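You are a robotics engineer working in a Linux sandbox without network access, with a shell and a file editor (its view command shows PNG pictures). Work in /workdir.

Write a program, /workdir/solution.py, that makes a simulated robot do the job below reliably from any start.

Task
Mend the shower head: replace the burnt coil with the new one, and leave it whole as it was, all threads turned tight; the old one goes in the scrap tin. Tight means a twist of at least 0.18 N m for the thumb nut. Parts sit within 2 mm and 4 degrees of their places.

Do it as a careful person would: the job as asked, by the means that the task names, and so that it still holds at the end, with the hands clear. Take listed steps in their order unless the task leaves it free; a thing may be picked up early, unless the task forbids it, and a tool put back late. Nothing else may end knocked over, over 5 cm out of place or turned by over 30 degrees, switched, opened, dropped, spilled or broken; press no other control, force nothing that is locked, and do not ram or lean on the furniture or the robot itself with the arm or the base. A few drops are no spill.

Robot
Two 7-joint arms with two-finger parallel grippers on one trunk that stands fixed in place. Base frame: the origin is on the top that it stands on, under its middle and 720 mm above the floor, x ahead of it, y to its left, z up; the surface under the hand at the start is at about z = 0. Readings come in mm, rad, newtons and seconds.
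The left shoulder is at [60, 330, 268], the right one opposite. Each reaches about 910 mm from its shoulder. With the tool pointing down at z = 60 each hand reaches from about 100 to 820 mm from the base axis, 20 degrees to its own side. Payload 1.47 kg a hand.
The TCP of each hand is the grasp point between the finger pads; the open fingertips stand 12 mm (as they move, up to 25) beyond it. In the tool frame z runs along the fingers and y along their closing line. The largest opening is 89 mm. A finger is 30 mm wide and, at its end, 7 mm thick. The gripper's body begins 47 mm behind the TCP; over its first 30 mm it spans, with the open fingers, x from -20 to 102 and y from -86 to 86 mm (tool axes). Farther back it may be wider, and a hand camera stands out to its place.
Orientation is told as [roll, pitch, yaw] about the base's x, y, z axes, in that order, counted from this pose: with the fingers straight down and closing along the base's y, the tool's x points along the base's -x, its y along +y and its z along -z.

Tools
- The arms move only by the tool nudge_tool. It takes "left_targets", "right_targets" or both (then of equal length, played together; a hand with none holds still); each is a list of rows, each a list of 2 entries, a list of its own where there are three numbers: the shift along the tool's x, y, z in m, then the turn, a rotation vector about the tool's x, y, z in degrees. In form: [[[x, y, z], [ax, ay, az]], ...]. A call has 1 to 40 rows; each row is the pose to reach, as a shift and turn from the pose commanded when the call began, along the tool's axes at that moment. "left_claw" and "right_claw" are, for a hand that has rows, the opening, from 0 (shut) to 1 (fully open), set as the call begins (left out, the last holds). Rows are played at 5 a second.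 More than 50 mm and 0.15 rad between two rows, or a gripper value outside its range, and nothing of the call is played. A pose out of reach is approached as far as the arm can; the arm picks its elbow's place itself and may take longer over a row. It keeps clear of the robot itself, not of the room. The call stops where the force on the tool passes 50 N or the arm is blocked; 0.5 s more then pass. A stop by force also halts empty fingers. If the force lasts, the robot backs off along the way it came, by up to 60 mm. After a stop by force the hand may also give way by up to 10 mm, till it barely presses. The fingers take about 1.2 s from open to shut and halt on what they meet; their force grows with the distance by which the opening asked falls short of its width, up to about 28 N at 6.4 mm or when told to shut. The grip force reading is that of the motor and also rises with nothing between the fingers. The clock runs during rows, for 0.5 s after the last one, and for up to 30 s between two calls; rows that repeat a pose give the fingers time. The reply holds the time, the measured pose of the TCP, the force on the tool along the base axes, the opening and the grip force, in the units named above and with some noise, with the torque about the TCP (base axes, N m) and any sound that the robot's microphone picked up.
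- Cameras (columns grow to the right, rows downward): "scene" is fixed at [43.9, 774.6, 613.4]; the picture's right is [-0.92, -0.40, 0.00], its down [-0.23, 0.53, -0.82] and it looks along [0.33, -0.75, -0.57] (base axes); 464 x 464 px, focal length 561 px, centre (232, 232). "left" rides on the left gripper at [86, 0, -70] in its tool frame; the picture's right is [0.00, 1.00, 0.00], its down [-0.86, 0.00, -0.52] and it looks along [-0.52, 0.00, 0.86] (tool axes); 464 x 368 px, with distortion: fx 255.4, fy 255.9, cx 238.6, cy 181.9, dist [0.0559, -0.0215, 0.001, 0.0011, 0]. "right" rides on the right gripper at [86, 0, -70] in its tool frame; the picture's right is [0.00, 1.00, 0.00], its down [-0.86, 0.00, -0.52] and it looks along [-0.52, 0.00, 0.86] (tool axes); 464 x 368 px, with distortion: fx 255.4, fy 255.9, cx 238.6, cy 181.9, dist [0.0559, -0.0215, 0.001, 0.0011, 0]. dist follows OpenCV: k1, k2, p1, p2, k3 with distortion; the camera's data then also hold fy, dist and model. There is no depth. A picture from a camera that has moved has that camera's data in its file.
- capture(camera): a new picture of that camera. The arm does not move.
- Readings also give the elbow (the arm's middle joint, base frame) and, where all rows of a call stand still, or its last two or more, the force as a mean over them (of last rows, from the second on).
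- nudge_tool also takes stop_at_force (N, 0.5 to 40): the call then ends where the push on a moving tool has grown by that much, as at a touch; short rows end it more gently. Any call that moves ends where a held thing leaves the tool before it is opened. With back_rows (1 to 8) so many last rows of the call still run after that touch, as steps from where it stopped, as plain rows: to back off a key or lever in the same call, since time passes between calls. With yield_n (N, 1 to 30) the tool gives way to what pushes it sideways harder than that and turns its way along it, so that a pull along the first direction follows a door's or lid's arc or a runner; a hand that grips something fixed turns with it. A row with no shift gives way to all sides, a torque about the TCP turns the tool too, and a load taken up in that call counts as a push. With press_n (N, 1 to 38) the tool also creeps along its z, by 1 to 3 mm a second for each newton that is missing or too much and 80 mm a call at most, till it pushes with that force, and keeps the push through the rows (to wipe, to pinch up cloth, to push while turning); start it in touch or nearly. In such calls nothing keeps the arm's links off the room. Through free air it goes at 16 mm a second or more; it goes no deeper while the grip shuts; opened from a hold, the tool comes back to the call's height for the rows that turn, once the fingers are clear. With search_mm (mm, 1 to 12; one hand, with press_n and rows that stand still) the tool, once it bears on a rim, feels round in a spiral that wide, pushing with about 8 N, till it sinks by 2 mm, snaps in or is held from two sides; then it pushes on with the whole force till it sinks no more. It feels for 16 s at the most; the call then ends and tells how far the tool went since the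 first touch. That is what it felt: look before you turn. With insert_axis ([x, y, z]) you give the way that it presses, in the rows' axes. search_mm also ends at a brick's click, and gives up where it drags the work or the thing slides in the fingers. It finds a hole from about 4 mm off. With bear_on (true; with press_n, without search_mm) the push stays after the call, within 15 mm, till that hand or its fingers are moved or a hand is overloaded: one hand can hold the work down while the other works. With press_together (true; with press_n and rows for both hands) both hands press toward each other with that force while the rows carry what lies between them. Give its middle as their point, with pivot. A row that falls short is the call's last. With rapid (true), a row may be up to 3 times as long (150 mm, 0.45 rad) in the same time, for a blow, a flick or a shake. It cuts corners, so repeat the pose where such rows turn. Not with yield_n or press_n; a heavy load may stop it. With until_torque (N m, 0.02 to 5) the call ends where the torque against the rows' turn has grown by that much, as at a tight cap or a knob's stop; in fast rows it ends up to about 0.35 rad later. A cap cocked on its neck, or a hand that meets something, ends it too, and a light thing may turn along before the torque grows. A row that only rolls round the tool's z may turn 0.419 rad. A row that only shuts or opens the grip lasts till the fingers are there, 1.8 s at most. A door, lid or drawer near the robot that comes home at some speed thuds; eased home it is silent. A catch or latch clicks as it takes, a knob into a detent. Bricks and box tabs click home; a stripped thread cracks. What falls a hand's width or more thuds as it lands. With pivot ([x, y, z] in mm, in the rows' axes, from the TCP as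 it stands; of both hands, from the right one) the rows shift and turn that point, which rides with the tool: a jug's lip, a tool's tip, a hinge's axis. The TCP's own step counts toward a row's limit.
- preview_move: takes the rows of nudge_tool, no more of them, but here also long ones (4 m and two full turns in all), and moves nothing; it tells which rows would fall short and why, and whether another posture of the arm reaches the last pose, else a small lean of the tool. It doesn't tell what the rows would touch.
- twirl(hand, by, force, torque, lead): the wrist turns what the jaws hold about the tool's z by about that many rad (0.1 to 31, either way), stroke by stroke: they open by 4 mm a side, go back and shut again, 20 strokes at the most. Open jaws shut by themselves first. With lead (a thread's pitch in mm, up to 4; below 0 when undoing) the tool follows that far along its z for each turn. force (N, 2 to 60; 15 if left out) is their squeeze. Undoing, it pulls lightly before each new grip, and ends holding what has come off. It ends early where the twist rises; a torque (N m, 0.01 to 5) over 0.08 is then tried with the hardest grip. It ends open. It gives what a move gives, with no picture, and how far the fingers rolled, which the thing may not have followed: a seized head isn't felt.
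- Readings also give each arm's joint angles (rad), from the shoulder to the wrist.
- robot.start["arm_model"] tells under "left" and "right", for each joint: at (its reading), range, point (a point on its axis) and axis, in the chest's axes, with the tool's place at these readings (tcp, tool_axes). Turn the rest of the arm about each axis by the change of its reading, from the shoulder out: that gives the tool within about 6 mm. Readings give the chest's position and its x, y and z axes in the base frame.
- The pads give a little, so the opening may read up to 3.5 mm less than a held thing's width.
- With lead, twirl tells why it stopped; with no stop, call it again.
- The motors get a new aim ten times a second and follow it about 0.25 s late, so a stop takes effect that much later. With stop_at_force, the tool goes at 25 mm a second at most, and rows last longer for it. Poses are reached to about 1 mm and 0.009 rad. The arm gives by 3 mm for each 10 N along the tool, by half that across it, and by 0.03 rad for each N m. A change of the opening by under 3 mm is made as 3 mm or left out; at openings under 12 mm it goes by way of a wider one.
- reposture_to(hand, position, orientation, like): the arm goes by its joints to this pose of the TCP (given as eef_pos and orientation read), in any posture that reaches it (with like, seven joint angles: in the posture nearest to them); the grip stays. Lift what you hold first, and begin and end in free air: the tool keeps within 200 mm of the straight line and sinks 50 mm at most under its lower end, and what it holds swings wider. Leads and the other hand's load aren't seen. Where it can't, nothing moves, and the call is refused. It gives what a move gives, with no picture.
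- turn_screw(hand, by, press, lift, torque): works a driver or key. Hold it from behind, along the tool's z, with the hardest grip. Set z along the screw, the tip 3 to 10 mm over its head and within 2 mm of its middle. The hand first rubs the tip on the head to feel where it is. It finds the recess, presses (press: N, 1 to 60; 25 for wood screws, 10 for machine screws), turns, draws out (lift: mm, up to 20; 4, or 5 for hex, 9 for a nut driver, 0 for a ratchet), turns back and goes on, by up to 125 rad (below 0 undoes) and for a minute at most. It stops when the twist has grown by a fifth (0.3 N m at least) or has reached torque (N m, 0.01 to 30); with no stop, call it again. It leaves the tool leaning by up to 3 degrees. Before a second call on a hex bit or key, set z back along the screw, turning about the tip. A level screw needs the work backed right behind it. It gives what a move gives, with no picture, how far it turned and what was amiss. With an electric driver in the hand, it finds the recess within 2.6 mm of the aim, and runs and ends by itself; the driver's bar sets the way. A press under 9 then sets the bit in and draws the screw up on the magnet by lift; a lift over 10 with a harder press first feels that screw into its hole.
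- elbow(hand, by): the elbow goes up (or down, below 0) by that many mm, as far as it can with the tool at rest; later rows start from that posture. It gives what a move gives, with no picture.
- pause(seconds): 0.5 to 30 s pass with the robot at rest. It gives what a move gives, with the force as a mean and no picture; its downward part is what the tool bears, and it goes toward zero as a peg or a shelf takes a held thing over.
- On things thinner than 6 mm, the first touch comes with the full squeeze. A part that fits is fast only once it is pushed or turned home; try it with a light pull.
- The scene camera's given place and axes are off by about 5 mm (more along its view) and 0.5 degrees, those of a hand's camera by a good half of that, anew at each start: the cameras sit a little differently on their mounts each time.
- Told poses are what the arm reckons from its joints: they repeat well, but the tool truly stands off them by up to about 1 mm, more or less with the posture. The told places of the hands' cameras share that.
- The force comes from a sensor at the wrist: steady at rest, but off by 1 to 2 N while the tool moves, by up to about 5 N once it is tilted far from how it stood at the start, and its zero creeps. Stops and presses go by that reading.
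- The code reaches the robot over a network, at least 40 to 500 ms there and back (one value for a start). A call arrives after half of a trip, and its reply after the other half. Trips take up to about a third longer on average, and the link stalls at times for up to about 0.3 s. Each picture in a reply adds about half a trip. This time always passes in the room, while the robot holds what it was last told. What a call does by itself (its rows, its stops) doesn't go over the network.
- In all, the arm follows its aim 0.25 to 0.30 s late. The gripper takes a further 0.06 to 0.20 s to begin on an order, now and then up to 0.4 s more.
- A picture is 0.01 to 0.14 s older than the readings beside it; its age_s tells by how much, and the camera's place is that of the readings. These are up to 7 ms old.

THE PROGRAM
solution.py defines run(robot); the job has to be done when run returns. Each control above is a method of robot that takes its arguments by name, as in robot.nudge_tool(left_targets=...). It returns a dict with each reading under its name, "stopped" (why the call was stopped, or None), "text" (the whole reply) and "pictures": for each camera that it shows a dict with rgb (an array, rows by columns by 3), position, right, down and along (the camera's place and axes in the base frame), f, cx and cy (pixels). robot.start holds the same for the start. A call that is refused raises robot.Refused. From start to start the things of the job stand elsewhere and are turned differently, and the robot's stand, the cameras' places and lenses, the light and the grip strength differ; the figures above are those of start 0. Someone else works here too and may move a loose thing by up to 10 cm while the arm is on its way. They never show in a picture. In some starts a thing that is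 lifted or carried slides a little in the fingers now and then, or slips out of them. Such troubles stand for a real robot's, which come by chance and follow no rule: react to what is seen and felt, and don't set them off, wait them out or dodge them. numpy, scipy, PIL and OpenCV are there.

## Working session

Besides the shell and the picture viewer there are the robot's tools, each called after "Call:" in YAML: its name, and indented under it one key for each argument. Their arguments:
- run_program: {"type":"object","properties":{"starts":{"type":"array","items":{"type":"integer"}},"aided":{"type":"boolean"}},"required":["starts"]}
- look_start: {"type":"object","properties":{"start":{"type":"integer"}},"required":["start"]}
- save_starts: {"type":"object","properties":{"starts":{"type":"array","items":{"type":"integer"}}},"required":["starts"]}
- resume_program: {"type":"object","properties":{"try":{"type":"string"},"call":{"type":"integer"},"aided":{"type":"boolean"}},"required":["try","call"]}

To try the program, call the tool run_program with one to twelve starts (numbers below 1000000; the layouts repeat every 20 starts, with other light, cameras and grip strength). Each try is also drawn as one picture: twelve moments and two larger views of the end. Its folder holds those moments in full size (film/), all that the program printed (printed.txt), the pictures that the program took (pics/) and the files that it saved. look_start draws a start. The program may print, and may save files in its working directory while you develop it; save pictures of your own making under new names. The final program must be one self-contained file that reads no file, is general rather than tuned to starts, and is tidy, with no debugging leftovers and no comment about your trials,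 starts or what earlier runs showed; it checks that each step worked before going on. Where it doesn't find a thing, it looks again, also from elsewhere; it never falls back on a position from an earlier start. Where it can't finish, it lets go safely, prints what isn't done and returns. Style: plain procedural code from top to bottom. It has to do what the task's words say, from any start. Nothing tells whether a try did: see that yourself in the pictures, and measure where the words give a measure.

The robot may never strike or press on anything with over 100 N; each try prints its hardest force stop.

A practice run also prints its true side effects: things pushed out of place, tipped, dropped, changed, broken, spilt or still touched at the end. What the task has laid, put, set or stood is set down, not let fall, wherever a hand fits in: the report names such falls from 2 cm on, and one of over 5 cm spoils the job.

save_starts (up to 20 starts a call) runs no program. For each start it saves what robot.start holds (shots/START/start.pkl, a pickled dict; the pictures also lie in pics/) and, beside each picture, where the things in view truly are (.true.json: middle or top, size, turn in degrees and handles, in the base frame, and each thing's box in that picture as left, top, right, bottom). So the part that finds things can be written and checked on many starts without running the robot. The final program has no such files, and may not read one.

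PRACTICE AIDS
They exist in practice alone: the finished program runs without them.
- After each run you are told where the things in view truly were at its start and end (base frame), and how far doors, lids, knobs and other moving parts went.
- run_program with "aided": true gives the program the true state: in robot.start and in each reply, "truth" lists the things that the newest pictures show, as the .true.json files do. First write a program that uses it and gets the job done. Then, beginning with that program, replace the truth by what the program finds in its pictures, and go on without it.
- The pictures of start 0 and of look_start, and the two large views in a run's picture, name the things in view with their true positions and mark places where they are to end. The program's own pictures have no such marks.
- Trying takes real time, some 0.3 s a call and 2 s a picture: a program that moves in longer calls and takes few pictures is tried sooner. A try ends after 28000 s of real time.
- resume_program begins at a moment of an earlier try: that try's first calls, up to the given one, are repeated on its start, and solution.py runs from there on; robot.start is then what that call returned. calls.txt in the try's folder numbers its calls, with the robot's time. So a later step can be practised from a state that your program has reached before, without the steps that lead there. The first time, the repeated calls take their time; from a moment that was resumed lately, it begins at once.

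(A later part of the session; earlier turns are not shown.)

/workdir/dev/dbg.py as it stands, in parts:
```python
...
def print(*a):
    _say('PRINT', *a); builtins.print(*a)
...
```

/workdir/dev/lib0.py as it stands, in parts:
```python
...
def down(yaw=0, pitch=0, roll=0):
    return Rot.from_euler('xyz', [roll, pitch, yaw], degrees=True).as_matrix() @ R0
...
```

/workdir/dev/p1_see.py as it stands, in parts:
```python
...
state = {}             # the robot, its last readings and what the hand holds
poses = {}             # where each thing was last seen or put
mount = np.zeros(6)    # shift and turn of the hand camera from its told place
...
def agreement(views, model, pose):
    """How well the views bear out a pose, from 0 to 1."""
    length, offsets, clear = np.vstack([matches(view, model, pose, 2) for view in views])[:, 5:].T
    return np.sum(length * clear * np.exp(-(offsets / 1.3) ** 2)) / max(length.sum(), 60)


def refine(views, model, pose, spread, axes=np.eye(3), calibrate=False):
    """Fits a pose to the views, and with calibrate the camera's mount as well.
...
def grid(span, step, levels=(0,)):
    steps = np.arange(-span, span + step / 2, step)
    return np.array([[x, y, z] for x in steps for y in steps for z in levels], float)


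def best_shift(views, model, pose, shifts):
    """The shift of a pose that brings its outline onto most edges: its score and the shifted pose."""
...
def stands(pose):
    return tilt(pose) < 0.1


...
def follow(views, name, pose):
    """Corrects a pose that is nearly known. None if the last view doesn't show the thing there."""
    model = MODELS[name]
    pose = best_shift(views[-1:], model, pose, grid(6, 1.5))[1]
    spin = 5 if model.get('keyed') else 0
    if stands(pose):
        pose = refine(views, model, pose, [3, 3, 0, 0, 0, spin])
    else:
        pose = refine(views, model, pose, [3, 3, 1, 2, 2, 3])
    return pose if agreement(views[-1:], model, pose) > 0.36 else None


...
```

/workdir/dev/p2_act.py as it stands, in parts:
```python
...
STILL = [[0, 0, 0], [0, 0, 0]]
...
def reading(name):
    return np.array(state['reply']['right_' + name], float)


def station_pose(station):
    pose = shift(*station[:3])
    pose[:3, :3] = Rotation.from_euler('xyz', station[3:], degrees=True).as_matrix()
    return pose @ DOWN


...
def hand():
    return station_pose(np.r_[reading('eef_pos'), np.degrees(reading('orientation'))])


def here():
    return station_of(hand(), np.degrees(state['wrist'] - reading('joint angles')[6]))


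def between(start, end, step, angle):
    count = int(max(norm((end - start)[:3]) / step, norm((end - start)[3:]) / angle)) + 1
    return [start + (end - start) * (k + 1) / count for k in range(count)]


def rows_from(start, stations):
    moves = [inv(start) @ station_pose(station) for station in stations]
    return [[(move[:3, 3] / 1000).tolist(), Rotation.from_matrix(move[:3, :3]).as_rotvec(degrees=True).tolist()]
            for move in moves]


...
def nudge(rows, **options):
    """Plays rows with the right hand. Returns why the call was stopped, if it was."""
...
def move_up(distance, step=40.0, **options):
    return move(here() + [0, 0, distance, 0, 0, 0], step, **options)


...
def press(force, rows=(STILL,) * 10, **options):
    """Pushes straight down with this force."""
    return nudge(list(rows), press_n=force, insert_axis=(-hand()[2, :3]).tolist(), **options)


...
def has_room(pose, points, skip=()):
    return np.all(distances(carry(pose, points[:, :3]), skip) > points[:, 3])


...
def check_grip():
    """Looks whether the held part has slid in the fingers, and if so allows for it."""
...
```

```bash
cd /workdir; cat dev/p2_act.py; cat dev/dbg.py; cat dev/build.sh
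```

```text
# ---------------------------------------------------------------- moving the hand
# A station is a hand pose as six numbers: x, y, z, roll, pitch, yaw, with the yaw not wrapped.

DOWN = turn(y=180)
STILL = [[0, 0, 0], [0, 0, 0]]
FULL_OPENING = 89.0


class Mishap(Exception):
    """Something happened that calls for a new look and another attempt."""


def reading(name):
    return np.array(state['reply']['right_' + name], float)


def station_pose(station):
    pose = shift(*station[:3])
    pose[:3, :3] = Rotation.from_euler('xyz', station[3:], degrees=True).as_matrix()
    return pose @ DOWN


def station_of(pose, near=-120.0):
    roll, pitch, yaw = Rotation.from_matrix((pose @ DOWN)[:3, :3]).as_euler('xyz', degrees=True)
    return np.r_[pose[:3, 3], roll, pitch, near + (yaw - near + 180) % 360 - 180]


def hand():
    return station_pose(np.r_[reading('eef_pos'), np.degrees(reading('orientation'))])


def here():
    return station_of(hand(), np.degrees(state['wrist'] - reading('joint angles')[6]))


def between(start, end, step, angle):
    count = int(max(norm((end - start)[:3]) / step, norm((end - start)[3:]) / angle)) + 1
    return [start + (end - start) * (k + 1) / count for k in range(count)]


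def rows_from(start, stations):
    moves = [inv(start) @ station_pose(station) for station in stations]
    return [[(move[:3, 3] / 1000).tolist(), Rotation.from_matrix(move[:3, :3]).as_rotvec(degrees=True).tolist()]
            for move in moves]


def gripping(name):
    return -6 < reading('opening') - MODELS[name]['width'] < 9


def nudge(rows, **options):
    """Plays rows with the right hand. Returns why the call was stopped, if it was."""
    state['reply'] = state['robot'].nudge_tool(right_targets=rows, **options)
    name = state['held']
    if name and not gripping(name):
        state['held'] = None
        raise Mishap(f'the {name} slipped out of the fingers')
    return state['reply']['stopped']


def move(station, step=40.0, **options):
    """Moves along a straight line. Returns why it stopped on the way, if it did."""
    for _ in range(6):
        stations = between(here(), station, step, 7.5)
        stopped = nudge(rows_from(hand(), stations[:22]), **options)
        if stopped or len(stations) <= 22:
            break
    return stopped or (None if norm((here() - station)[:3]) < 5 else 'the arm fell short')


def move_freely(station, step=40.0, **options):
    stopped = move(station, step, **options)
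    if stopped:
        raise Mishap(stopped)


def move_up(distance, step=40.0, **options):
    return move(here() + [0, 0, distance, 0, 0, 0], step, **options)


def settle(pose):
    """Brings the hand onto a nearby pose as exactly as the arm will."""
    for _ in range(4):
        off = inv(hand()) @ pose
        if norm(off[:2, 3]) < 0.45 and abs(off[2, 3]) < 1 and tilt(off) < 0.6 and abs(heading(off)) < 0.8:
            return
        move_freely(station_of(pose, here()[5]), 10)


def set_jaws(opening):
    if opening:
        state['held'] = None
    nudge([STILL], right_claw=min(opening / FULL_OPENING, 1))


def press(force, rows=(STILL,) * 10, **options):
    """Pushes straight down with this force."""
    return nudge(list(rows), press_n=force, insert_axis=(-hand()[2, :3]).tolist(), **options)


def look():
    picture = state['robot'].capture(camera='right')['pictures']['right']
    return prepare(picture, camera_pose(picture) @ state['camera_to_tool'], reading('opening'))


# ---------------------------------------------------------------- keeping clear

def hand_points(opening):
    """Points on the hand in the tool frame, each with the room that it needs."""
    points = [(x, side * (opening / 2 + out), z, room) for side in (-1, 1) for x in (-15, 0, 15)
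              for out, z, room in ((0, 25, 0.5), (7, 25, 0.5), (9, 12, 3), (14, 0, 4), (22, -15, 5), (32, -30, 6))]
    points += [(x, y, z, 9) for x in np.linspace(-20, 102, 9) for y in np.linspace(-86, 86, 11) for z in (-47, -77)]
    points += [(x, y, -115, 12) for x in np.linspace(-45, 110, 7) for y in (-50, -25, 0, 25, 50)]
    points += [(55 * np.cos(a), 55 * np.sin(a), z, 12) for a in np.arange(8) * np.pi / 4 for z in (-150, -200, -250)]
    return np.array(points, float)


def distances(points, skip=(), ground=True):
    """How far each point is from the nearest known thing, near enough."""
    groups = [(MODELS[name]['solids'], pose) for name, pose in poses.items() if name not in skip]
    groups.append((STANDS, np.eye(4)))
    if VICE in poses:
        groups.append(([LEAFLET, BOARD] if ground else [LEAFLET], poses[VICE]))
    nearest = points[:, 2].copy() if ground else np.full(len(points), np.inf)
    for solids, pose in groups:
        local = carry(inv(pose), points)
        for solid in solids:
            nearest = np.minimum(nearest, (local @ solid['planes'][:, :3].T - solid['planes'][:, 3]).max(1))
    return nearest


def has_room(pose, points, skip=()):
    return np.all(distances(carry(pose, points[:, :3]), skip) > points[:, 3])


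def route(end, opening):
    """Stations that lead up, across at the lowest clear height, and down to the end."""
    points = hand_points(opening) + [0, 0, 0, 8]
    if state['held']:
        load = carry(state['grip'], MODELS[state['held']]['corners'])
        points = np.vstack([points, np.c_[load, np.full(len(load), 14)]])
    start = here()
    for z in max(start[2], end[2]) + np.arange(0, 260, 12):
        first, second = np.r_[start[:2], z, start[3:]], np.r_[end[:2], z, end[3:]]
        if all(has_room(station_pose(station), points) for station in between(first, second, 25, 12)):
            return [first, second, end]
    return None


def within_reach(stations):
    path = [here()]
    for station in stations:
        path += between(path[-1], station, 150, 40)
    reply = state['robot'].preview_move(right_targets=rows_from(hand(), path[1:41]))
    return 'fall short' not in reply['text']


def can_serve(pose, hover, opening, skip=()):
    """Whether the hand has room at a pose and gets there by way of the hover pose."""
    if not has_room(pose, hand_points(opening), skip):
        return False
    way = route(station_of(hover), opening)
    return bool(way) and within_reach(way + [station_of(pose, way[-1][5])])


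def travel(pose, opening=None):
    """Goes to a pose in free air, setting the jaws on the way if an opening is given."""
    way = route(station_of(pose), max(opening or 0, reading('opening')))
    if way is None:
        raise Mishap('there is no clear way for the hand')
    for station in way:
        claw = dict(right_claw=min(opening / FULL_OPENING, 1)) if opening and station is not way[0] else {}
        if claw or np.abs(station - here()).max() > 3:
            move_freely(station, **claw)
            opening = None if claw else opening


# ---------------------------------------------------------------- looking for things

SURVEYS = ([(340, -130, 380, 0, 22, 0), (340, 130, 380, 0, 22, 0)],
           [(280, 220, 320, 0, 0, -150), (280, 0, 320, 0, 0, -180), (300, -220, 320, 0, 0, -180)],
           [(380, -260, 340, 0, 22, 0), (300, 0, 300, 0, 15, 0), (380, 260, 340, 0, 22, 0)])


def views_from(stations, count=None):
    """Pictures from those of these stations that the hand can get to."""
    views = []
    for station in stations:
        pose = station_pose(station)
        if len(views) != count and can_serve(pose, pose, FULL_OPENING):
            travel(pose, FULL_OPENING)
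            views.append(look())
    return views


def look_round(place, z):
    """Two close pictures of a place, from different sides."""
    yaws = sorted(range(-270, 31, 60), key=lambda yaw: abs(yaw - np.clip(here()[5], -150, -30)))
    return views_from([(*place[:2], height, 0, 0, yaw) for height in (z, z + 60, z + 120) for yaw in yaws], 2)


def on_stud(name):
    return name in poses and norm((poses[name] - poses[VICE])[:2, 3]) < 5


def see_on_stud(name):
    """The pose of a part that sits anywhere on the stud, or None."""
    model = MODELS[name]
    views = look_round(poses[VICE][:2, 3], 190)
    if len(views) < 2:
        return None
    rises = np.outer(np.arange(-1, STUD_TIP - model['entry'] - model['seat'] + 2), UP)
    fits = [best_shift(views, model, poses[VICE] @ shift(z=model['seat']) @ turn(z=spin), rises)
            for spin in (range(0, 180, 6) if model.get('keyed') else [0])]
    pose = refine(views, model, max(fits, key=lambda fit: fit[0])[1], [0.5, 0.5, 1, 0, 0, 5])
    return pose if agreement(views, model, pose) > 0.36 and right_tone(views, model, pose) else None


def find(name):
    """Looks over the bench for a loose thing, and then closely at the likely places."""
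    model = MODELS[name]
    poses.pop(name, None)
    for stations in SURVEYS:
        views = views_from(stations)
        for place in likely_places(views, name)[:3] if views else []:
            views = look_round(place, 150)
            if len(views) < 2:
                continue
            pose = fit_near(views, name, place)
            if agreement(views, model, pose) > 0.45 and right_tone(views, model, pose):
                poses[name] = pose
                return
        pose = see_on_stud(name) if 'seat' in model else None
        if pose is not None:
            poses[name] = pose
            return
    raise Failed(f'the {name} was not found')


def find_head():
    """Finds the head in its vice, and calibrates the camera on its nozzles."""
    for stations in SURVEYS:
        mount[:] = 0
        views = views_from(stations)
        for guess in likely_heads(views)[:2] if views else []:
            views = views_from([(*guess[:2, 3], z, 0, 0, yaw)
                                for z, yaw in ((260, 0), (175, 0), (200, -90), (175, -180), (260, -180))])
            pose = calibrate_on_head(views, guess) if len(views) > 3 else None
            if pose is not None:
                poses[VICE] = fit_turn(views, MODELS[VICE], shift(*pose[:2, 3]), 360)
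                poses[VICE][:2, 3] = pose[:2, 3]
                for name in (PLATE, NUT):
                    poses[name] = poses[VICE] @ shift(z=MODELS[name]['seat'])
                return
    raise Failed('the shower head was not found')


# ---------------------------------------------------------------- picking up and setting down

def jaw_opening(name):
    return MODELS[name]['width'] + 19


def end_grips(name, pose):
    """Hand poses that take a part from its top along its axis, best first."""
    model = MODELS[name]
    grips = [pose @ shift(z=model['hold']) @ turn(z=spin) @ DOWN for spin in range(0, 360, 15)]
    costs = [abs(station_of(grip)[5] + 10) for grip in grips]
    if model.get('keyed'):      # with the foot's long side to the camera
        costs = [cost + 8 * abs(15 * k % 180 - 90) for k, cost in enumerate(costs)]
    return [grips[k] for k in np.argsort(costs)]


def side_grips(name, pose):
    """Hand poses that take a lying part across its axis; the first leans so that it can stand it up."""
    model = MODELS[name]
    top = np.degrees(np.arctan2(pose[1, 2], pose[0, 2]))
    spot = carry(pose, 1.5 * model['middle'])
    grips = []
    for yaw, pitch in ((top + 180, -25), (top + 180, 0), (top, 0), (top, 25), (top, -25), (top + 180, 25)):
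        depth = 12 if pitch == 0 else 16
        grips.append(station_pose([*spot, 0, pitch, yaw]) @ shift(z=model['width'] / 2 - 17 - depth))
    return grips


def fit_in_hand(view, name, grip):
    """Where a view shows the held part in the tool frame, allowing for a slide or a swing."""
    model, tool = MODELS[name], view['tool']
    slides = grid(12, 1.5)[:, [0, 2, 1]] @ tool[:3, :3].T
    fits = [tool @ grip] + [best_shift([view], model, tool @ shift(z=15) @ turn(y=swing) @ shift(z=-15) @ grip,
                                       slides)[1] for swing in (-24, -16, -8, 0, 8, 16, 24)]
    fits = [refine([view], model, fit, [2, 0.2, 2, 0.3, 3, 2], tool[:3, :3]) for fit in fits]
    scores = np.array([agreement([view], model, fit) for fit in fits])
    scores[0] += 0.04
    return inv(tool) @ fits[scores.argmax()], scores.max()


def grasp(name):
    """Closes the jaws on a part, watching on the way down that it is still there."""
    pose, opening = poses[name], jaw_opening(name)
    if tilt(pose) > 135:
        raise Failed(f'the {name} stands on its head')
    grips = end_grips(name, pose) if tilt(pose) < 45 else side_grips(name, pose)
    grip = next((grip for grip in grips if can_serve(grip, grip @ shift(z=-85), opening, [name])), None)
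    if grip is None:
        raise Failed(f'the hand cannot get at the {name}')
    grip = inv(pose) @ grip
    travel(pose @ grip @ shift(z=-85), opening)
    views = []
    for back in (40, 0, None):
        views.append(look())
        pose = follow(views, name, pose)
        if pose is None:
            del poses[name]
            raise Mishap(f'the {name} is not where it was')
        if back is not None:
            move_freely(station_of(pose @ grip @ shift(z=-back), here()[5]), 5 if back == 0 else 15, stop_at_force=6)
    settle(pose @ grip)
    set_jaws(0)
    view = look()
    pose = follow([view], name, pose)
    del poses[name]
    if pose is None or not gripping(name):
        raise Mishap(f'the jaws did not get the {name}')
    grip = inv(view['tool']) @ pose
    state.update(held=name, grip=grip, seen=fit_in_hand(view, name, grip)[0])


def check_grip():
    """Looks whether the held part has slid in the fingers, and if so allows for it."""
    name = state['held']
    seen, score = fit_in_hand(look(), name, state['seen'])
    if score < 0.3:
        return
    slide = seen @ inv(state['seen'])
    corners = carry(state['grip'], MODELS[name]['corners'])
    if norm(carry(slide, corners) - corners, axis=1).mean() > 1.0:
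        state.update(grip=slide @ state['grip'], seen=seen)


def hand_for(target):
    return target @ inv(state['grip'])


def height_over(target):
    """How far the held part is above a pose."""
    return (hand() @ state['grip'] - target)[2, 3]


def bring(targets, above, skip=()):
    """Carries the held part over the first of these poses that the hand can serve, and returns that pose."""
    opening = jaw_opening(state['held'])
    for target in targets:
        if can_serve(hand_for(target), shift(z=above) @ hand_for(target), opening, skip):
            travel(shift(z=above) @ hand_for(target))
            check_grip()
            settle(shift(z=above) @ hand_for(target))
            return target
    raise Failed(f'the hand cannot bring the {state["held"]} to its place')


def lower_to(target, below=6.0):
    """Lowers the held part till it touches, slowly near the target. Returns its height over the target."""
    if height_over(target) > 12 and move_up(9 - height_over(target), 5, stop_at_force=4):
        return height_over(target)
    move_up(-below - height_over(target), 1.5, stop_at_force=3)
    return height_over(target)


def let_go(level):
    """Opens the jaws on a part that rests at this level, and lifts the hand clear of it."""
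    name, pose = state['held'], hand() @ state['grip']
    poses[name] = shift(*pose[:2, 3], level) @ turn(z=heading(pose)) if tilt(pose) < 20 else pose
    set_jaws(jaw_opening(name))
    move_freely(here() + [0, 0, 55, 0, 0, 0], 20)


def set_down(target):
    if lower_to(target) > 8 and lower_to(target) > 8:
        raise Mishap(f'something is in the way under the {state["held"]}')
    let_go(target[2, 3])


def free_places(name, room):
    """Places on the board with this much room round the part, those near the head first."""
    radius = norm(MODELS[name]['corners'][:, :2], axis=1).max()
    low, high = BOARD['corners'].min(0) + radius + 10, BOARD['corners'].max(0) - radius - 10
    places = np.array([[x, y, BOARD_TOP] for x in np.arange(low[0], high[0], 12) for y in np.arange(low[1], high[1], 12)])
    places = carry(poses[VICE], places[np.argsort(norm(places, axis=1))])
    gaps = np.min([distances(places + z * UP, ground=False) for z in (5, 30)], 0)
    return places[gaps > radius + room]


def upright_at(place, yaws):
    """Standing poses of the held part at a place, for these yaws of the hand."""
    level = station_pose(np.r_[here()[:5], 0]) @ state['grip']
    return [shift(*place) @ turn(z=heading(level) + yaw) for yaw in yaws]


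def park():
    """Stands the held part on a free place of the board."""
    name = state['held']
    targets = [target for room in (50, 30) for yaws in ([0], [-90, -180])
               for place in free_places(name, room) for target in upright_at(place, yaws)]
    set_down(bring(targets, 25))


def stand_up():
    """Stands a part that is held across its axis upright or, from a grip that cannot, lays it better."""
    name = state['held']
    places = free_places(name, 70)
    places = places[np.argsort(-distances(places + 30 * UP, ground=False), kind='stable')][:40:4]
    lying = hand() @ state['grip']
    lying[:2, 3] -= carry(lying, MODELS[name]['middle'])[:2]
    lying[2, 3] -= carry(lying, MODELS[name]['corners'])[:, 2].min()
    top = np.degrees(np.arctan2(lying[1, 2], lying[0, 2]))
    if state['grip'][0, 2] > 0 and state['grip'][2, 2] > 0.3:
        across = heading(turn(*np.cross(lying[:3, 2], UP) * 90) @ lying)
        targets = [shift(*place) @ turn(z=across + way - top) for way in (40, 70, 10, 100) for place in places]
    else:
        targets = [shift(*place) @ turn(z=way - top) @ lying for way in (10, 120, 40, -30) for place in places]
    set_down(bring(targets, 30))


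def pick_up(name):
    """Takes a part from its top and lifts it free, standing it up first if it lies."""
    for _ in range(4):
        if name not in poses:
            find(name)
        mounted, lying = on_stud(name), tilt(poses[name]) > 45
        grasp(name)
        if mounted:
            take_off_stud(name)
        else:
            move_freely(here() + [0, 0, 25, 0, 0, 0], 10)
        if not lying:
            return
        stand_up()
    raise Mishap(f'the {name} still lies on its side')


# ---------------------------------------------------------------- work on the stud

def twirl(by, **options):
    """Turns the nut on its thread till the robot tells of a stop."""
    for _ in range(6):
        state['reply'] = state['robot'].twirl(hand='right', by=by, force=25, lead=np.copysign(1.25, by), **options)
        if state['reply']['stopped']:
            break
    return state['reply']['stopped'] or ''


def take_off_stud(name):
    model = MODELS[name]
    if name == NUT and 'come off' not in twirl(-25):
        state['held'] = None
        raise Mishap('the thumb nut did not come off')
    clear = shift(z=STUD_TIP - model['entry'] + 12)
    if model.get('keyed'):
        move_freely(here() + [0, 0, 16, 0, 0, 0], 2)
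    move_freely(here() - [0, 0, height_over(clear), 0, 0, 0], 8)


def seat_poses(name):
    """The part's place in the head: as it was turned before, then the other turns that fit."""
    model = MODELS[name]
    seat = poses[VICE] @ shift(z=model['seat'])
    if model.get('keyed'):
        seats = [seat @ turn(z=state['pins'] + spin) for spin in (0, 180)]
        return sorted(seats, key=lambda seat: abs(station_of(hand_for(seat))[5] + 60))
    return ([] if name == NUT else [seat]) + upright_at(seat[:3, 3], (0, -45, -90))


def slide_onto_stud():
    """Slides the held part down the stud till it rests. Returns its place in the head."""
    name = state['held']
    tip = STUD_TIP - MODELS[name]['entry'] - MODELS[name]['seat']
    seat = bring(seat_poses(name), tip + 15)
    settle(shift(z=tip + 5) @ hand_for(seat))
    if lower_to(shift(z=tip) @ seat, 9) > -6:
        press(8, search_mm=5)
        if height_over(seat) > tip - 4:
            raise Mishap(f'the {name} did not find the stud')
    if height_over(seat) > 2 and lower_to(seat, 3) > 2:
        press(8, yield_n=2)
    return seat


def refit():
    """Puts the held chamber or plate back."""
    seat = slide_onto_stud()
    if height_over(seat) > 2.5:
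        raise Mishap(f'the {state["held"]} did not go all the way down')
    let_go(seat[2, 3])


def is_fast():
    """Whether the held part withstands a light pull."""
    return bool(move_up(5, 0.5, stop_at_force=3))


def plug_in():
    """Puts the held coil on its pins and pushes it home."""
    seat = slide_onto_stud()
    press(36, [STILL] * 15)
    if height_over(seat) > 1.5:
        raise Mishap('the new coil did not go home')
    let_go(seat[2, 3])


def screw_on():
    """Starts the held nut on the stud and turns it tight."""
    seat = bring(seat_poses(NUT), STUD_TIP - MODELS[NUT]['seat'] + 15)
    top = shift(z=STUD_TIP - MODELS[NUT]['seat']) @ seat
    settle(shift(z=4) @ hand_for(top))
    lower_to(top, 4)
    stopped = twirl(31, torque=0.3)
    tight = 'torque asked' in stopped and height_over(seat) < 2
    let_go(seat[2, 3])
    if not tight:
        del poses[NUT]
        raise Mishap('the thumb nut did not run down tight')


def scrap():
    """Sets the held coil down in the tin."""
    floor = poses[TIN][:3, 3] + (TIN_FLOOR - BOARD_TOP) * UP
    target = bring(upright_at(floor, sorted(range(-240, 41, 20), key=lambda yaw: abs(yaw - here()[5]))), 50, [TIN])
    view = look()
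    view['fingers'].append(block(-22, 22, -22, 22, -5, 45))
    if follow([view], TIN, poses[TIN]) is None:
        del poses[TIN]
        raise Mishap('the scrap tin is not where it was')
    set_down(target)


def recover():
    """Frees the hand after a mishap: what it still holds is set down, and it backs away."""
    if state['held']:
        if distances(carry(hand() @ state['grip'], UP[None]), [state['held']])[0] < 60:
            move_up(60, 8)
        check_grip()
        if tilt(hand() @ state['grip']) < 45:
            park()
        else:
            stand_up()
    else:
        set_jaws(max(reading('opening'), 55))
        move_up(max(0, 130 - here()[2], 40), 20)


def handle(name, deliver):
    """Picks a part up and delivers it; after a mishap it looks again and starts anew."""
    for attempt in range(7):
        try:
            if attempt:
                recover()
            if deliver is scrap and TIN not in poses:
                find(TIN)
            pick_up(name)
            deliver()
            return
        except Mishap as mishap:
            print(f'trying again: {mishap}')
    raise Failed(f'the {name} could not be put in its place')


# ---------------------------------------------------------------- the job

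def confirm_seated(name):
    """Looks at a part in the head; it has to sit at its place."""
    pose = see_on_stud(name)
    if pose is None or abs(pose[2, 3] - MODELS[name]['seat']) > 2:
        raise Failed(f'the {name} is not seen at its place in the head')
    poses[name] = poses[VICE] @ shift(z=MODELS[name]['seat']) @ turn(z=heading(pose) - heading(poses[VICE]))


def get_ready():
    left = state['reply']
    start = np.r_[left['left_eef_pos'], np.degrees(left['left_orientation'])]
    aside = between(start, np.array([320., 500., 400., 0., 0., 0.]), 40, 7.5)
    state['reply'] = state['robot'].nudge_tool(left_targets=rows_from(station_pose(start), aside))
    find_head()
    find(TIN)
    find(NEW)
    if tilt(poses[NEW]) > 45:
        handle(NEW, park)


def open_head():
    handle(NUT, park)
    handle(PLATE, park)
    confirm_seated(CHAMBER)
    handle(CHAMBER, park)


def scrap_burnt_coil():
    confirm_seated(BURNT)
    state['pins'] = heading(poses[BURNT]) - heading(poses[VICE])
    handle(BURNT, scrap)


def fit_new_coil():
    handle(NEW, plug_in)
    confirm_seated(NEW)


def close_head():
    for name in (CHAMBER, PLATE):
        handle(name, refit)
        confirm_seated(name)


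def tighten_nut():
    handle(NUT, screw_on)
    confirm_seated(NUT)


def run(robot):
    state.update(robot=robot, reply=robot.start, held=None, wrist=robot.start['right_joint angles'][6])
    state['camera_to_tool'] = inv(camera_pose(robot.start['pictures']['right'])) @ hand()
    steps = [('find the things', get_ready), ('open the head', open_head),
             ('put the burnt coil in the tin', scrap_burnt_coil), ('fit the new coil', fit_new_coil),
             ('close the head', close_head), ('tighten the thumb nut', tighten_nut)]
    try:
        while steps:
            steps[0][1]()
            steps.pop(0)
        print('The shower head is mended.')
    except (Failed, Mishap, robot.Refused) as trouble:
        print(f'Stopped: {trouble}. Not done: {"; ".join(text for text, _ in steps)}.')
    try:
        if state['held']:
            recover()
        move_up(max(0, 300 - here()[2]))
    except (Failed, Mishap, robot.Refused) as trouble:
        print(f'The hand could not be cleared: {trouble}.')


# ================= development logging
import functools, json, pickle
np.set_printoptions(precision=1, suppress=True, linewidth=200)
LOG = dict(lines=[], depth=0, calls=0, looks=[], truth={})
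def _fmt(v):
    if isinstance(v, np.ndarray) and v.shape == (4, 4):
        return f'<{v[:3,3]} h{heading(v):.1f} t{tilt(v):.1f}>'
    if isinstance(v, (float, np.floating)): return f'{v:.2f}'
    if isinstance(v, tuple): return '(' + ','.join(_fmt(x) for x in v) + ')'
    if isinstance(v, list): return f'[{len(v)}]'
    if isinstance(v, dict): return '{}'
    if callable(v): return v.__name__
    return str(v)[:110]
def _say(*a):
    LOG['lines'].append(f"{LOG['calls']:3d} {state['reply']['clock']:6.1f} " + ' ' * LOG['depth'] + ' '.join(str(x) for x in a))
import builtins
def print(*a):
    _say('PRINT', *a); builtins.print(*a)
def _wrap(name, before=False):
    f = globals()[name]
    @functools.wraps(f)
    def g(*a, **k):
        if before: _say('>', name, *map(_fmt, a))
        LOG['depth'] += 1
        try: r = f(*a, **k)
        finally: LOG['depth'] -= 1
        if not before or r is not None: _say(name, *map(_fmt, a if not before else ()), '=', _fmt(r))
        if name == 'handle': pickle.dump(dict(poses=poses, mount=mount, state={k: v for k, v in state.items() if k not in ('robot', 'reply')}), open(f"state_{LOG['calls']}.pkl", 'wb'))
        if name in ('grasp',): pickle.dump(dict(poses=poses, mount=mount, state={k: v for k, v in state.items() if k not in ('robot', 'reply')}), open(f"state_{LOG['calls']}.pkl", 'wb'))
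        return r
    globals()[name] = g
for _n in ('find', 'find_head', 'handle', 'grasp', 'park', 'stand_up', 'take_off_stud', 'slide_onto_stud', 'recover', 'scrap', 'plug_in', 'screw_on', 'refit', 'bring'):
    _wrap(_n, True)
for _n in ('lower_to', 'see_on_stud', 'fit_near', 'twirl', 'is_fast', 'calibrate_on_head'):
    _wrap(_n)
_follow = follow
def follow(views, name, pose):
    r = _follow(views, name, pose)
    t = LOG['truth'].get(name)
    _say('follow', name, _fmt(r), 'agr', _fmt(agreement(views[-1:], MODELS[name], pose if r is None else r)), '' if r is None else f'd {(r-pose)[:3,3]}', t or '')
    return r
_fih = fit_in_hand
def fit_in_hand(view, name, grip):
    r = _fih(view, name, grip)
    d = r[0] @ inv(grip); m = carry(grip, MODELS[name]['middle'])
    _say('inhand', name, 'mid', m, 'd', carry(d, m) - m, 'rot', Rotation.from_matrix(d[:3, :3]).as_rotvec(degrees=True), 'score', _fmt(r[1]), 'op', reading('opening'), 'est', carry(view['tool'] @ r[0], MODELS[name]['middle']), LOG['truth'].get(name) or '')
    return r
class _Robot:
    def __init__(self, robot): self._r = robot; self.start = robot.start; self.Refused = robot.Refused
    def __getattr__(self, n):
        f = getattr(self._r, n)
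        def g(**k):
            r = f(**k); LOG['calls'] += 1
            if n == 'capture':
                LOG['truth'] = {t['name']: (t['centre'], t['yaw'], t['tilt']) for t in r.get('truth', []) if 'centre' in t and 'yaw' in t}
                LOG['looks'].append((LOG['calls'], float(reading('opening')), mount.copy(), LOG['truth']))
            elif n == 'preview_move':
                if 'fall short' in r['text']: _say('preview', r['text'][:150].replace('\n', ' '))
            else:
                ex = [l for l in r['text'].split('\n') if not l.startswith(('left_', 'right_', 'chest', 'clock', 'right joints', 'left joints', 'stopped', 'fingers rolled', 'strokes')) and l.strip()]
                if ex or r['stopped'] or 'press_n' in k or n == 'twirl':
                    _say('.', n[:5], {a: b for a, b in k.items() if 'targets' not in a and a not in ('insert_axis', 'hand', 'lead', 'force')}, r['right_eef_pos'], 'F', r['right_ft_force'], 'op', r['right_opening'], (r['stopped'] or '')[:90], [e[:170] for e in ex] or '')
            return r
        return g
_run = run
def run(robot):
    try: _run(_Robot(robot))
    finally:
        pickle.dump(LOG['looks'], open('looks.pkl', 'wb'))
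        open('log.txt', 'w').write('\n'.join(LOG['lines']))
        print('END clock', state['reply']['clock'], 'calls', LOG['calls'])
cd /workdir/dev; cat p1_see.py p2_act.py "$@" > ../solution.py; python3 -c "import sys; sys.path.insert(0,'..'); import solution"
```

```bash
cd /workdir; ls runs | tail -20; awk '$1>=235 && $1<=300' runs/014_start0/log.txt | cut -c1-260
```

```text
011_start2
011_start4
012_start0
012_start1
012_start12
012_start13
012_start16
012_start22
012_start24
012_start3
012_start30
012_start5
012_start7
012_start9
013_start0
013_start2
013_start4
014_start0
014_start2
014_start4
236  524.3    inhand burnt coil mid [-0.6  0.5 21.5] d [-0.3  0.   0.2] rot [-0.1 -0.1 -0.1] score 0.63 op 34.4 est [230.5 294.9  80.8] ([229.0, 294.0, 81.0], -71.0, 0)
239  528.7   bring = <[229.5 295.2  13. ] h109.1 t0.0>
240  528.7   follow scrap tin <[229.4 295.4   9. ] h89.8 t0.0> agr 0.73 d [-0.1  0.2  0. ] ([230.0, 295.0, 23.0], -90.0, 0)
242  532.3    . nudge {'stop_at_force': 3} [229.5, 295.1, 52.1] F [0.1, 0.6, 0.8] op 34.4 stopped in row 9 (right hand): the force on the tool changed by as much as was asked; the  
242  535.1   lower_to <[229.5 295.2  13. ] h109.1 t0.0> = -0.07
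244  538.5 > handle new coil plug_in
244  538.5  > grasp new coil
248  545.0   follow new coil <[195.3  52.    9. ] h148.3 t0.0> agr 0.66 d [ 0.4 -0.1  0. ] ([195.0, 52.0, 27.0], -32.0, 0)
250  548.5   follow new coil <[195.2  52.    9. ] h148.4 t0.0> agr 0.66 d [-0.1 -0.1  0. ] ([195.0, 52.0, 27.0], -32.0, 0)
252  552.2   follow new coil <[195.2  52.    9. ] h148.4 t0.0> agr 0.58 d [0. 0. 0.] ([195.0, 52.0, 27.0], -32.0, 0)
255  556.1   follow new coil <[194.8  52.2   9. ] h148.3 t0.0> agr 0.57 d [-0.4  0.2  0. ] ([195.0, 52.0, 27.0], -32.0, 0)
255  556.1   inhand new coil mid [-0.8  0.6 21.3] d [-0.1  0.  -0.3] rot [-0.  -1.   0.1] score 0.64 op 34.4 est [194.7  52.1  27.3] ([195.0, 52.0, 27.0], -32.0, 0)
256  558.5  > plug_in
256  558.5   > slide_onto_stud
256  558.5    > bring [2] 84.00
260  565.2     inhand new coil mid [-1.   0.6 21. ] d [-0.2 -0.   0.3] rot [-0.   0.3 -0.5] score 0.65 op 34.4 est [ 225.1 -110.3  170. ] ([224.0, -111.0, 170.0], 90.0, 0)
264  570.8    bring = <[ 224.9 -109.6   69. ] h-90.4 t0.0>
266  575.0    lower_to <[ 224.9 -109.6  138. ] h-90.4 t0.0> 9 = -8.72
268  578.1     . nudge {'stop_at_force': 3} [224.8, -109.4, 109.8] F [0.3, -0.1, 0.7] op 34.4 stopped in row 7 (right hand): the force on the tool changed by as much as was asked; the  
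268  580.5    lower_to <[ 224.9 -109.6   69. ] h-90.4 t0.0> 3 = 1.48
268  580.5   slide_onto_stud = <[ 224.9 -109.6   69. ] h-90.4 t0.0>
269  580.5   . nudge {'press_n': 36} [226.1, -109.6, 100.8] F [-7.1, -11.7, 36.6] op 34.4  ['heard: snap']
271  588.2  PRINT trying again: the arm fell short
271  588.2  > recover
273  591.0  > grasp new coil
277  594.0   follow new coil <[ 225.5 -109.4   69. ] h-90.6 t0.0> agr 0.50 d [-1.2 -0.1  0. ] ([225.0, -110.0, 87.0], 90.0, 0)
279  597.5   follow new coil <[ 225.4 -109.2   69. ] h-90.1 t0.0> agr 0.45 d [-0.2  0.1  0. ] ([225.0, -110.0, 87.0], 90.0, 0)
281  601.1   follow new coil <[ 225.6 -109.4   69. ] h-90.4 t0.0> agr 0.50 d [ 0.3 -0.1  0. ] ([225.0, -110.0, 87.0], 90.0, 0)
287  608.6   follow new coil <[ 225.7 -109.4   69. ] h-89.3 t0.0> agr 0.52 d [0. 0. 0.] ([225.0, -110.0, 87.0], 90.0, 0)
287  608.6   inhand new coil mid [-0.2  0.5 21.3] d [-0.4  0.   0.1] rot [-0.1 -0.8  0.6] score 0.60 op 34.4 est [ 226.1 -109.4   86.9] ([225.0, -110.0, 87.0], 90.0, 0)
287  608.6  > take_off_stud new coil
288  608.6   . nudge {} [226.1, -109.2, 124.0] F [0.7, -0.1, -0.2] op 34.4  ['heard: pop']
289  614.9  > plug_in
289  614.9   > slide_onto_stud
289  614.9    > bring [2] 84.00
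291  614.9     inhand new coil mid [-0.6  0.5 21.4] d [0.4 0.  0.1] rot [ 0.   0.3 -0.2] score 0.62 op 34.4 est [ 225.7 -109.4  168.9] ([225.0, -110.0, 169.0], 90.0, 0)
295  620.9    bring = <[ 224.9 -109.6   69. ] h-90.4 t0.0>
299  627.7    lower_to <[ 224.9 -109.6  138. ] h-90.4 t0.0> 9 = -9.00
```

```bash
cd /workdir; head -70 runs/014_start2/log.txt | cut -c1-260; cat dev/data.py
```

```text
  1    3.8 > find_head
 28   27.6  calibrate_on_head [5] <[ 221.2 -157.5   77.9] h0.0 t0.0> = <[ 224.4 -160.8   77.9] h0.0 t0.0>
 28   27.6 > find scrap tin
 43   50.8  fit_near [2] scrap tin [229.  244.3  18.5] = <[229.7 244.3   9. ] h89.5 t0.0>
 43   50.8 > find new coil
 59   72.3  fit_near [2] new coil [115.6  34.7  21.6] = <[131.   37.7  17.6] h-45.4 t89.8>
 59   72.3 > handle new coil park
 59   72.3  > grasp new coil
 64   78.0   follow new coil <[131.4  37.6  17.7] h-44.8 t89.5> agr 0.69 d [ 0.4 -0.   0.1] ([114.0, 33.0, 17.0], -71.0, 90)
 66   80.8   follow new coil <[131.3  37.7  17.5] h-44.5 t89.5> agr 0.66 d [-0.1  0.  -0.2] ([114.0, 33.0, 17.0], -71.0, 90)
 68   83.3   follow new coil <[131.   37.7  17. ] h-44.8 t89.3> agr 0.62 d [-0.3  0.1 -0.5] ([114.0, 33.0, 17.0], -71.0, 90)
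 70   85.1   follow new coil <[131.   38.1  16.9] h-45.4 t89.2> agr 0.60 d [ 0.   0.4 -0.1] ([114.0, 34.0, 17.0], -72.0, 90)
 70   85.1   inhand new coil mid [ 8.7 -0.4 12.2] d [-0. -0.  0.] rot [0. 0. 0.] score 0.64 op 33.5 est [113.9  32.6  17.2] ([114.0, 34.0, 17.0], -72.0, 90)
 71   86.8  > stand_up
 71   86.8   > bring [28] 30
 76   94.0    inhand new coil mid [ 8.7 -0.4 12.2] d [-0.1 -0.1  0.1] rot [0.1 0.3 0.5] score 0.58 op 33.5 est [336.9  75.6  55.7] ([337.0, 77.0, 56.0], 101.0, 90)
 79   97.0   bring = <[319.4  73.1  26.1] h126.9 t89.1>
 81   98.6    . nudge {'stop_at_force': 3} [346.1, 79.1, 38.9] F [0.3, 0.2, 0.1] op 33.5 stopped in row 9 (right hand): the force on the tool changed by as much as was asked; the  
 81  101.0   lower_to <[319.4  73.1  26.1] h126.9 t89.1> = 0.20
 83  103.5  > grasp new coil
 87  105.4   follow new coil <[319.5  74.1  26.3] h126.2 t89.0> agr 0.61 d [-0.5  0.1  0. ] ([338.0, 78.0, 26.0], 101.0, 90)
 89  108.2   follow new coil <[319.5  74.1  26. ] h125.9 t89.0> agr 0.59 d [-0.  -0.  -0.3] ([338.0, 78.0, 26.0], 101.0, 90)
 91  110.9   follow new coil <[319.6  74.1  26.1] h125.9 t89.3> agr 0.55 d [ 0.1 -0.1  0.1] ([338.0, 78.0, 26.0], 101.0, 90)
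 95  114.7   follow new coil <[319.6  74.   26.1] h123.4 t89.1> agr 0.55 d [ 0.1 -0.1  0. ] ([338.0, 78.0, 26.0], 100.0, 90)
 95  114.7   inhand new coil mid [ 9.  -0.4 12.3] d [ 0. -0. -0.] rot [ 0. -0.  0.] score 0.59 op 33.5 est [337.4  76.7  26.4] ([338.0, 78.0, 26.0], 100.0, 90)
 96  116.3  > stand_up
 96  116.3   > bring [28] 30
 99  117.3    inhand new coil mid [ 9.  -0.5 12.3] d [ 0. -0.  0.] rot [0.  0.1 0.1] score 0.59 op 33.5 est [338.   76.8  56.1] ([338.0, 78.0, 56.0], 100.0, 90)
100  118.5   bring = <[319.4  73.1  25.7] h124.8 t89.2>
102  120.2    . nudge {'stop_at_force': 3} [346.0, 79.0, 38.6] F [0.3, -0.1, 0.2] op 33.5 stopped in row 9 (right hand): the force on the tool changed by as much as was asked; the  
102  122.6   lower_to <[319.4  73.1  25.7] h124.8 t89.2> = 0.49
104  125.2  > grasp new coil
108  127.0   follow new coil <[318.8  73.6  26.3] h125.2 t88.9> agr 0.62 d [-0.6 -0.2  0.1] ([337.0, 78.0, 26.0], 101.0, 90)
110  129.8   follow new coil <[319.   73.4  26.4] h126.1 t89.1> agr 0.59 d [ 0.2 -0.3  0.1] ([337.0, 78.0, 26.0], 101.0, 90)
112  132.4   follow new coil <[319.3  73.4  25.8] h126.0 t89.0> agr 0.55 d [ 0.3  0.  -0.6] ([337.0, 78.0, 26.0], 101.0, 90)
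118  137.6   follow new coil <[318.7  73.8  26. ] h124.0 t89.3> agr 0.54 d [-0.6  0.4  0.2] ([337.0, 77.0, 26.0], 100.0, 90)
118  137.6   inhand new coil mid [ 9.7 -0.5 11.3] d [ 0. -0. -0.] rot [0. 0. 0.] score 0.58 op 33.3 est [336.4  76.4  26.2] ([337.0, 77.0, 26.0], 100.0, 90)
119  139.2  > stand_up
119  139.2   > bring [28] 30
122  140.3    inhand new coil mid [ 9.7 -0.5 11.3] d [ 0. -0. -0.] rot [0.  0.1 0. ] score 0.58 op 33.3 est [336.2  76.5  54.9] ([337.0, 78.0, 55.0], 100.0, 90)
126  144.1   bring = <[319.4  73.1  25.8] h125.6 t89.3>
128  145.8    . nudge {'stop_at_force': 3} [347.0, 77.6, 37.7] F [0.2, -0.1, 0.2] op 33.3 stopped in row 9 (right hand): the force on the tool changed by as much as was asked; the  
128  148.2   lower_to <[319.4  73.1  25.8] h125.6 t89.3> = 0.41
130  150.7  > grasp new coil
134  152.6   follow new coil <[319.3  72.1  26.2] h126.7 t89.1> agr 0.61 d [-0.6 -0.1  0. ] ([338.0, 76.0, 26.0], 102.0, 90)
136  155.3   follow new coil <[319.3  72.   26.1] h127.0 t88.9> agr 0.59 d [ 0.  -0.1 -0.2] ([338.0, 76.0, 26.0], 102.0, 90)
138  157.9   follow new coil <[319.3  71.9  26.3] h126.8 t89.2> agr 0.56 d [-0.  -0.1  0.2] ([338.0, 76.0, 26.0], 102.0, 90)
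144  163.2   follow new coil <[319.6  71.9  26.1] h125.6 t89.3> agr 0.54 d [ 0.3  0.  -0.1] ([338.0, 76.0, 26.0], 100.0, 90)
144  163.2   inhand new coil mid [ 8.9 -0.5 12.2] d [-0. -0.  0.] rot [-0.   0.   0.1] score 0.58 op 33.5 est [337.4  74.8  26.3] ([338.0, 76.0, 26.0], 100.0, 90)
145  164.8  > stand_up
145  164.8   > bring [28] 30
148  165.8    inhand new coil mid [ 8.9 -0.5 12.2] d [ 0. -0. -0.] rot [0.  0.1 0. ] score 0.60 op 33.5 est [336.5  74.5  55.5] ([337.0, 76.0, 55.0], 100.0, 90)
152  169.7   bring = <[319.4  73.1  26. ] h126.5 t89.3>
154  171.3    . nudge {'stop_at_force': 3} [346.3, 77.8, 38.8] F [0.2, 0.0, 0.2] op 33.5 stopped in row 9 (right hand): the force on the tool changed by as much as was asked; the  
154  173.8   lower_to <[319.4  73.1  26. ] h126.5 t89.3> = 0.41
156  176.3  PRINT trying again: the new coil still lies on its side
156  176.3  > recover
158  178.2  > grasp new coil
162  180.1   follow new coil <[319.4  72.6  26.4] h127.3 t89.1> agr 0.61 d [-0.5  0.   0. ] ([338.0, 77.0, 26.0], 101.0, 90)
164  182.9   follow new coil <[319.5  72.6  26.2] h127.3 t88.9> agr 0.58 d [ 0.2 -0.  -0.2] ([338.0, 77.0, 26.0], 101.0, 90)
166  185.4   follow new coil <[319.8  72.7  25.5] h127.0 t89.0> agr 0.55 d [ 0.3  0.1 -0.7] ([338.0, 77.0, 26.0], 101.0, 90)
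172  190.8   follow new coil <[319.9  73.1  25.8] h124.7 t89.2> agr 0.54 d [0.1 0.5 0.3] ([338.0, 77.0, 26.0], 100.0, 90)
172  190.8   inhand new coil mid [ 9.  -0.4 11.5] d [ 0. -0. -0.] rot [0.  0.  0.1] score 0.58 op 33.5 est [337.7  75.9  26.1] ([338.0, 77.0, 26.0], 100.0, 90)
173  192.5  > stand_up
173  192.5   > bring [28] 30
176  193.5    inhand new coil mid [ 9.  -0.4 11.5] d [ 0.1 -0.1 -0.1] rot [0.  0.2 0.1] score 0.59 op 33.5 est [337.7  76.1  55.8] ([338.0, 77.0, 56.0], 100.0, 90)
177  194.8   bring = <[319.4  73.1  25.8] h125.8 t89.2>
179  196.4    . nudge {'stop_at_force': 3} [346.0, 78.9, 37.9] F [0.0, -0.3, 0.2] op 33.5 stopped in row 8 (right hand): the force on the tool changed by as much as was asked; the  
179  198.7   lower_to <[319.4  73.1  25.8] h125.8 t89.2> = 0.32
181  201.3  > grasp new coil
import pickle, glob, numpy as np, cv2, json, time
import p1_see as S
np.set_printoptions(precision=2,suppress=True,linewidth=170)
def logs():
    out={}
    for f in sorted(glob.glob('/workdir/runs/01[12]_start*/log.pkl')):
        s=int(f.split('start')[1].split('/')[0]); out[s]=pickle.load(open(f,'rb'))
    return dict(sorted(out.items()))
def truth(e):
    return {t['name']:t for t in e['truth'] if 'centre' in t}
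def sheet(ims,out,cols,scale=1.0,labels=None):
    o=[]
    for i,im in enumerate(ims):
        im=np.ascontiguousarray(im)
        if im.ndim==2: im=np.dstack([im]*3)
        im=np.clip(im,0,255).astype(np.uint8)
        if scale!=1: im=cv2.resize(im,None,fx=scale,fy=scale,interpolation=cv2.INTER_CUBIC)
        im=im.copy()
        if labels: cv2.putText(im,str(labels[i]),(3,13),0,0.45,(255,0,0),1)
        o.append(im)
    h=max(i.shape[0] for i in o); w=max(i.shape[1] for i in o)
    o=[cv2.copyMakeBorder(i,0,h-i.shape[0],0,w-i.shape[1],0) for i in o]
    while len(o)%cols: o.append(np.zeros_like(o[0]))
    cv2.imwrite(out,np.vstack([np.hstack(o[i:i+cols]) for i in range(0,len(o),cols)])[...,::-1])
def view_of(e):
    T=np.eye(4); T[:3,:3]=e['pose'][3]; T[:3,3]=e['pose'][0]
    return S.prepare(e['pic'],T,e['opening'])
def view_png(f, opening=89):
    j=json.load(open(f[:-4]+'.json')); j['rgb']=cv2.imread(f)[...,::-1]
    A=np.array([j['right'],j['down'],j['along']])
    C=np.array([[0,1,0],[-0.8572,0,-0.515],[-0.515,0,0.8572]])
    u,_,v=np.linalg.svd(A.T@C); T=np.eye(4); T[:3,:3]=u@v
    T[:3,3]=np.array(j['position'])-T[:3,:3]@[86,0,-70]
    return S.prepare(j,T,opening)
def overlay(view, items, size=300):
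    px=[S.outline(view,m,p)[1] for m,p in items]
    allp=np.vstack(px)
    centre=(allp.min(0)+allp.max(0))/2 if len(allp) else np.array([232,184.])
    half=np.ptp(allp,axis=0).max()/2+14 if len(allp) else 180; scale=size/half/2
    M=np.array([[scale,0,-(centre[0]-half)*scale],[0,scale,-(centre[1]-half)*scale]],float)
    im=np.clip(cv2.warpAffine(view['rgb'],M,(size,size),flags=cv2.INTER_CUBIC),0,255).astype(np.uint8)
    for p,c in zip(px,[(255,0,0),(0,255,0),(0,255,255),(255,0,255)]*3):
        for q in p@M[:,:2].T+M[:,2]: cv2.circle(im,(int(q[0]*16),int(q[1]*16)),14,c,-1,cv2.LINE_AA,4)
    return im
```

```bash
cd /workdir/dev; python3 - <<'E'
import re
s=open('p2_act.py').read()
def sub(a,b):
    global s
    assert s.count(a)==1,(s.count(a),a)
    s=s.replace(a,b)
sub('''    for _ in range(6):
        stations = between(here(), station, step, 7.5)
        stopped = nudge(rows_from(hand(), stations[:22]), **options)
        if stopped or len(stations) <= 22:
            break
    return stopped or (None if norm((here() - station)[:3]) < 5 else 'the arm fell short')
''','''    for _ in range(len(between(here(), station, step, 7.5)) // 22 + 2):
        stations = between(here(), station, step, 7.5)
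        stopped = nudge(rows_from(hand(), stations[:22]), **options)
        if stopped or (len(stations) <= 22 and norm((here() - station)[:3]) < 4):
            return stopped
    return 'the arm fell short'
''')
sub('''    """Stations that lead up, across at the lowest clear height, and down to the end."""''','''    """Stations that lead straight to the end, or else up, across at the lowest clear height, and down."""''')
sub('''    start = here()
    for z in max''','''    start = here()
    if all(has_room(station_pose(station), points) for station in [start] + between(start, end, 25, 12)):
        return [start, end]
    for z in max''')
sub("state['grip'][2, 2] > 0.3","state['grip'][2, 2] < -0.3")
open('p2_act.py','w').write(s)
s=open('p1_see.py').read()
sub('''    pose = best_shift(views[-1:], model, pose, grid(6, 1.5))[1]
    spin = 5 if model.get('keyed') else 0
    if stands(pose):
        pose = refine(views, model, pose, [3, 3, 0, 0, 0, spin])
    else:
        pose = refine(views, model, pose, [3, 3, 1, 2, 2, 3])
    return pose if agreement(views[-1:], model, pose) > 0.36 else None
''','''    spread = [3, 3, 0, 0, 0, 5 if model.get('keyed') else 0] if stands(pose) else [3, 3, 1, 2, 2, 3]
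    fits = [refine(views, model, guess, spread) for guess in (pose, best_shift(views[-1:], model, pose, grid(6, 1.5))[1])]
    scores = [agreement(views[-1:], model, fit) for fit in fits + [pose]]
    return (fits + [pose])[np.argmax(np.add(scores, [0.03, 0.03, 0]))] if max(scores) > 0.36 else None
''')
open('p1_see.py','w').write(s)
E
cat > res.py <<'E'

def resume(path):
    d = pickle.load(open(path, 'rb'))
    poses.update(d['poses']); mount[:] = d['mount']; state.update(d['state'])
def show(tag):
    builtins.print(tag, state['reply']['clock'], reading('eef_pos'), np.degrees(reading('orientation')), 'F', reading('ft_force'), 'T', reading('ft_torque')*100, 'op', reading('opening'), [l for l in state['reply']['text'].split('\n') if 'heard' in l], state['reply']['stopped'])
def _run(robot):
    state.update(robot=robot, reply=robot.start)
    body(robot)
E
cat > e1.py <<'E'
def body(robot):
    resume('/workdir/runs/014_start0/state_255.pkl')
    show('start')
    for f in (12, 24, 36):
        press(f, yield_n=2); show(f'press {f}')
        state['reply'] = robot.pause(seconds=1); show('pause')
    nudge([STILL]); show('still')
    for k in range(3):
        nudge([[[0,0,-reading('ft_force')[2]*0.3/1000],[0,0,0]]]*3); show('ease')
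    r = move_up(4, 0.3, stop_at_force=2.5); show('pull')
    nudge([STILL]*3); show('still')
    check_grip()
E
bash build.sh dbg.py res.py e1.py; ls ../runs/014_start0/*.pkl
```

```text
../runs/014_start0/looks.pkl
../runs/014_start0/state_136.pkl
../runs/014_start0/state_153.pkl
../runs/014_start0/state_163.pkl
../runs/014_start0/state_177.pkl
../runs/014_start0/state_198.pkl
../runs/014_start0/state_210.pkl
../runs/014_start0/state_228.pkl
../runs/014_start0/state_244.pkl
../runs/014_start0/state_255.pkl
../runs/014_start0/state_287.pkl
../runs/014_start0/state_319.pkl
../runs/014_start0/state_350.pkl
../runs/014_start0/state_378.pkl
../runs/014_start0/state_411.pkl
../runs/014_start0/state_441.pkl
```

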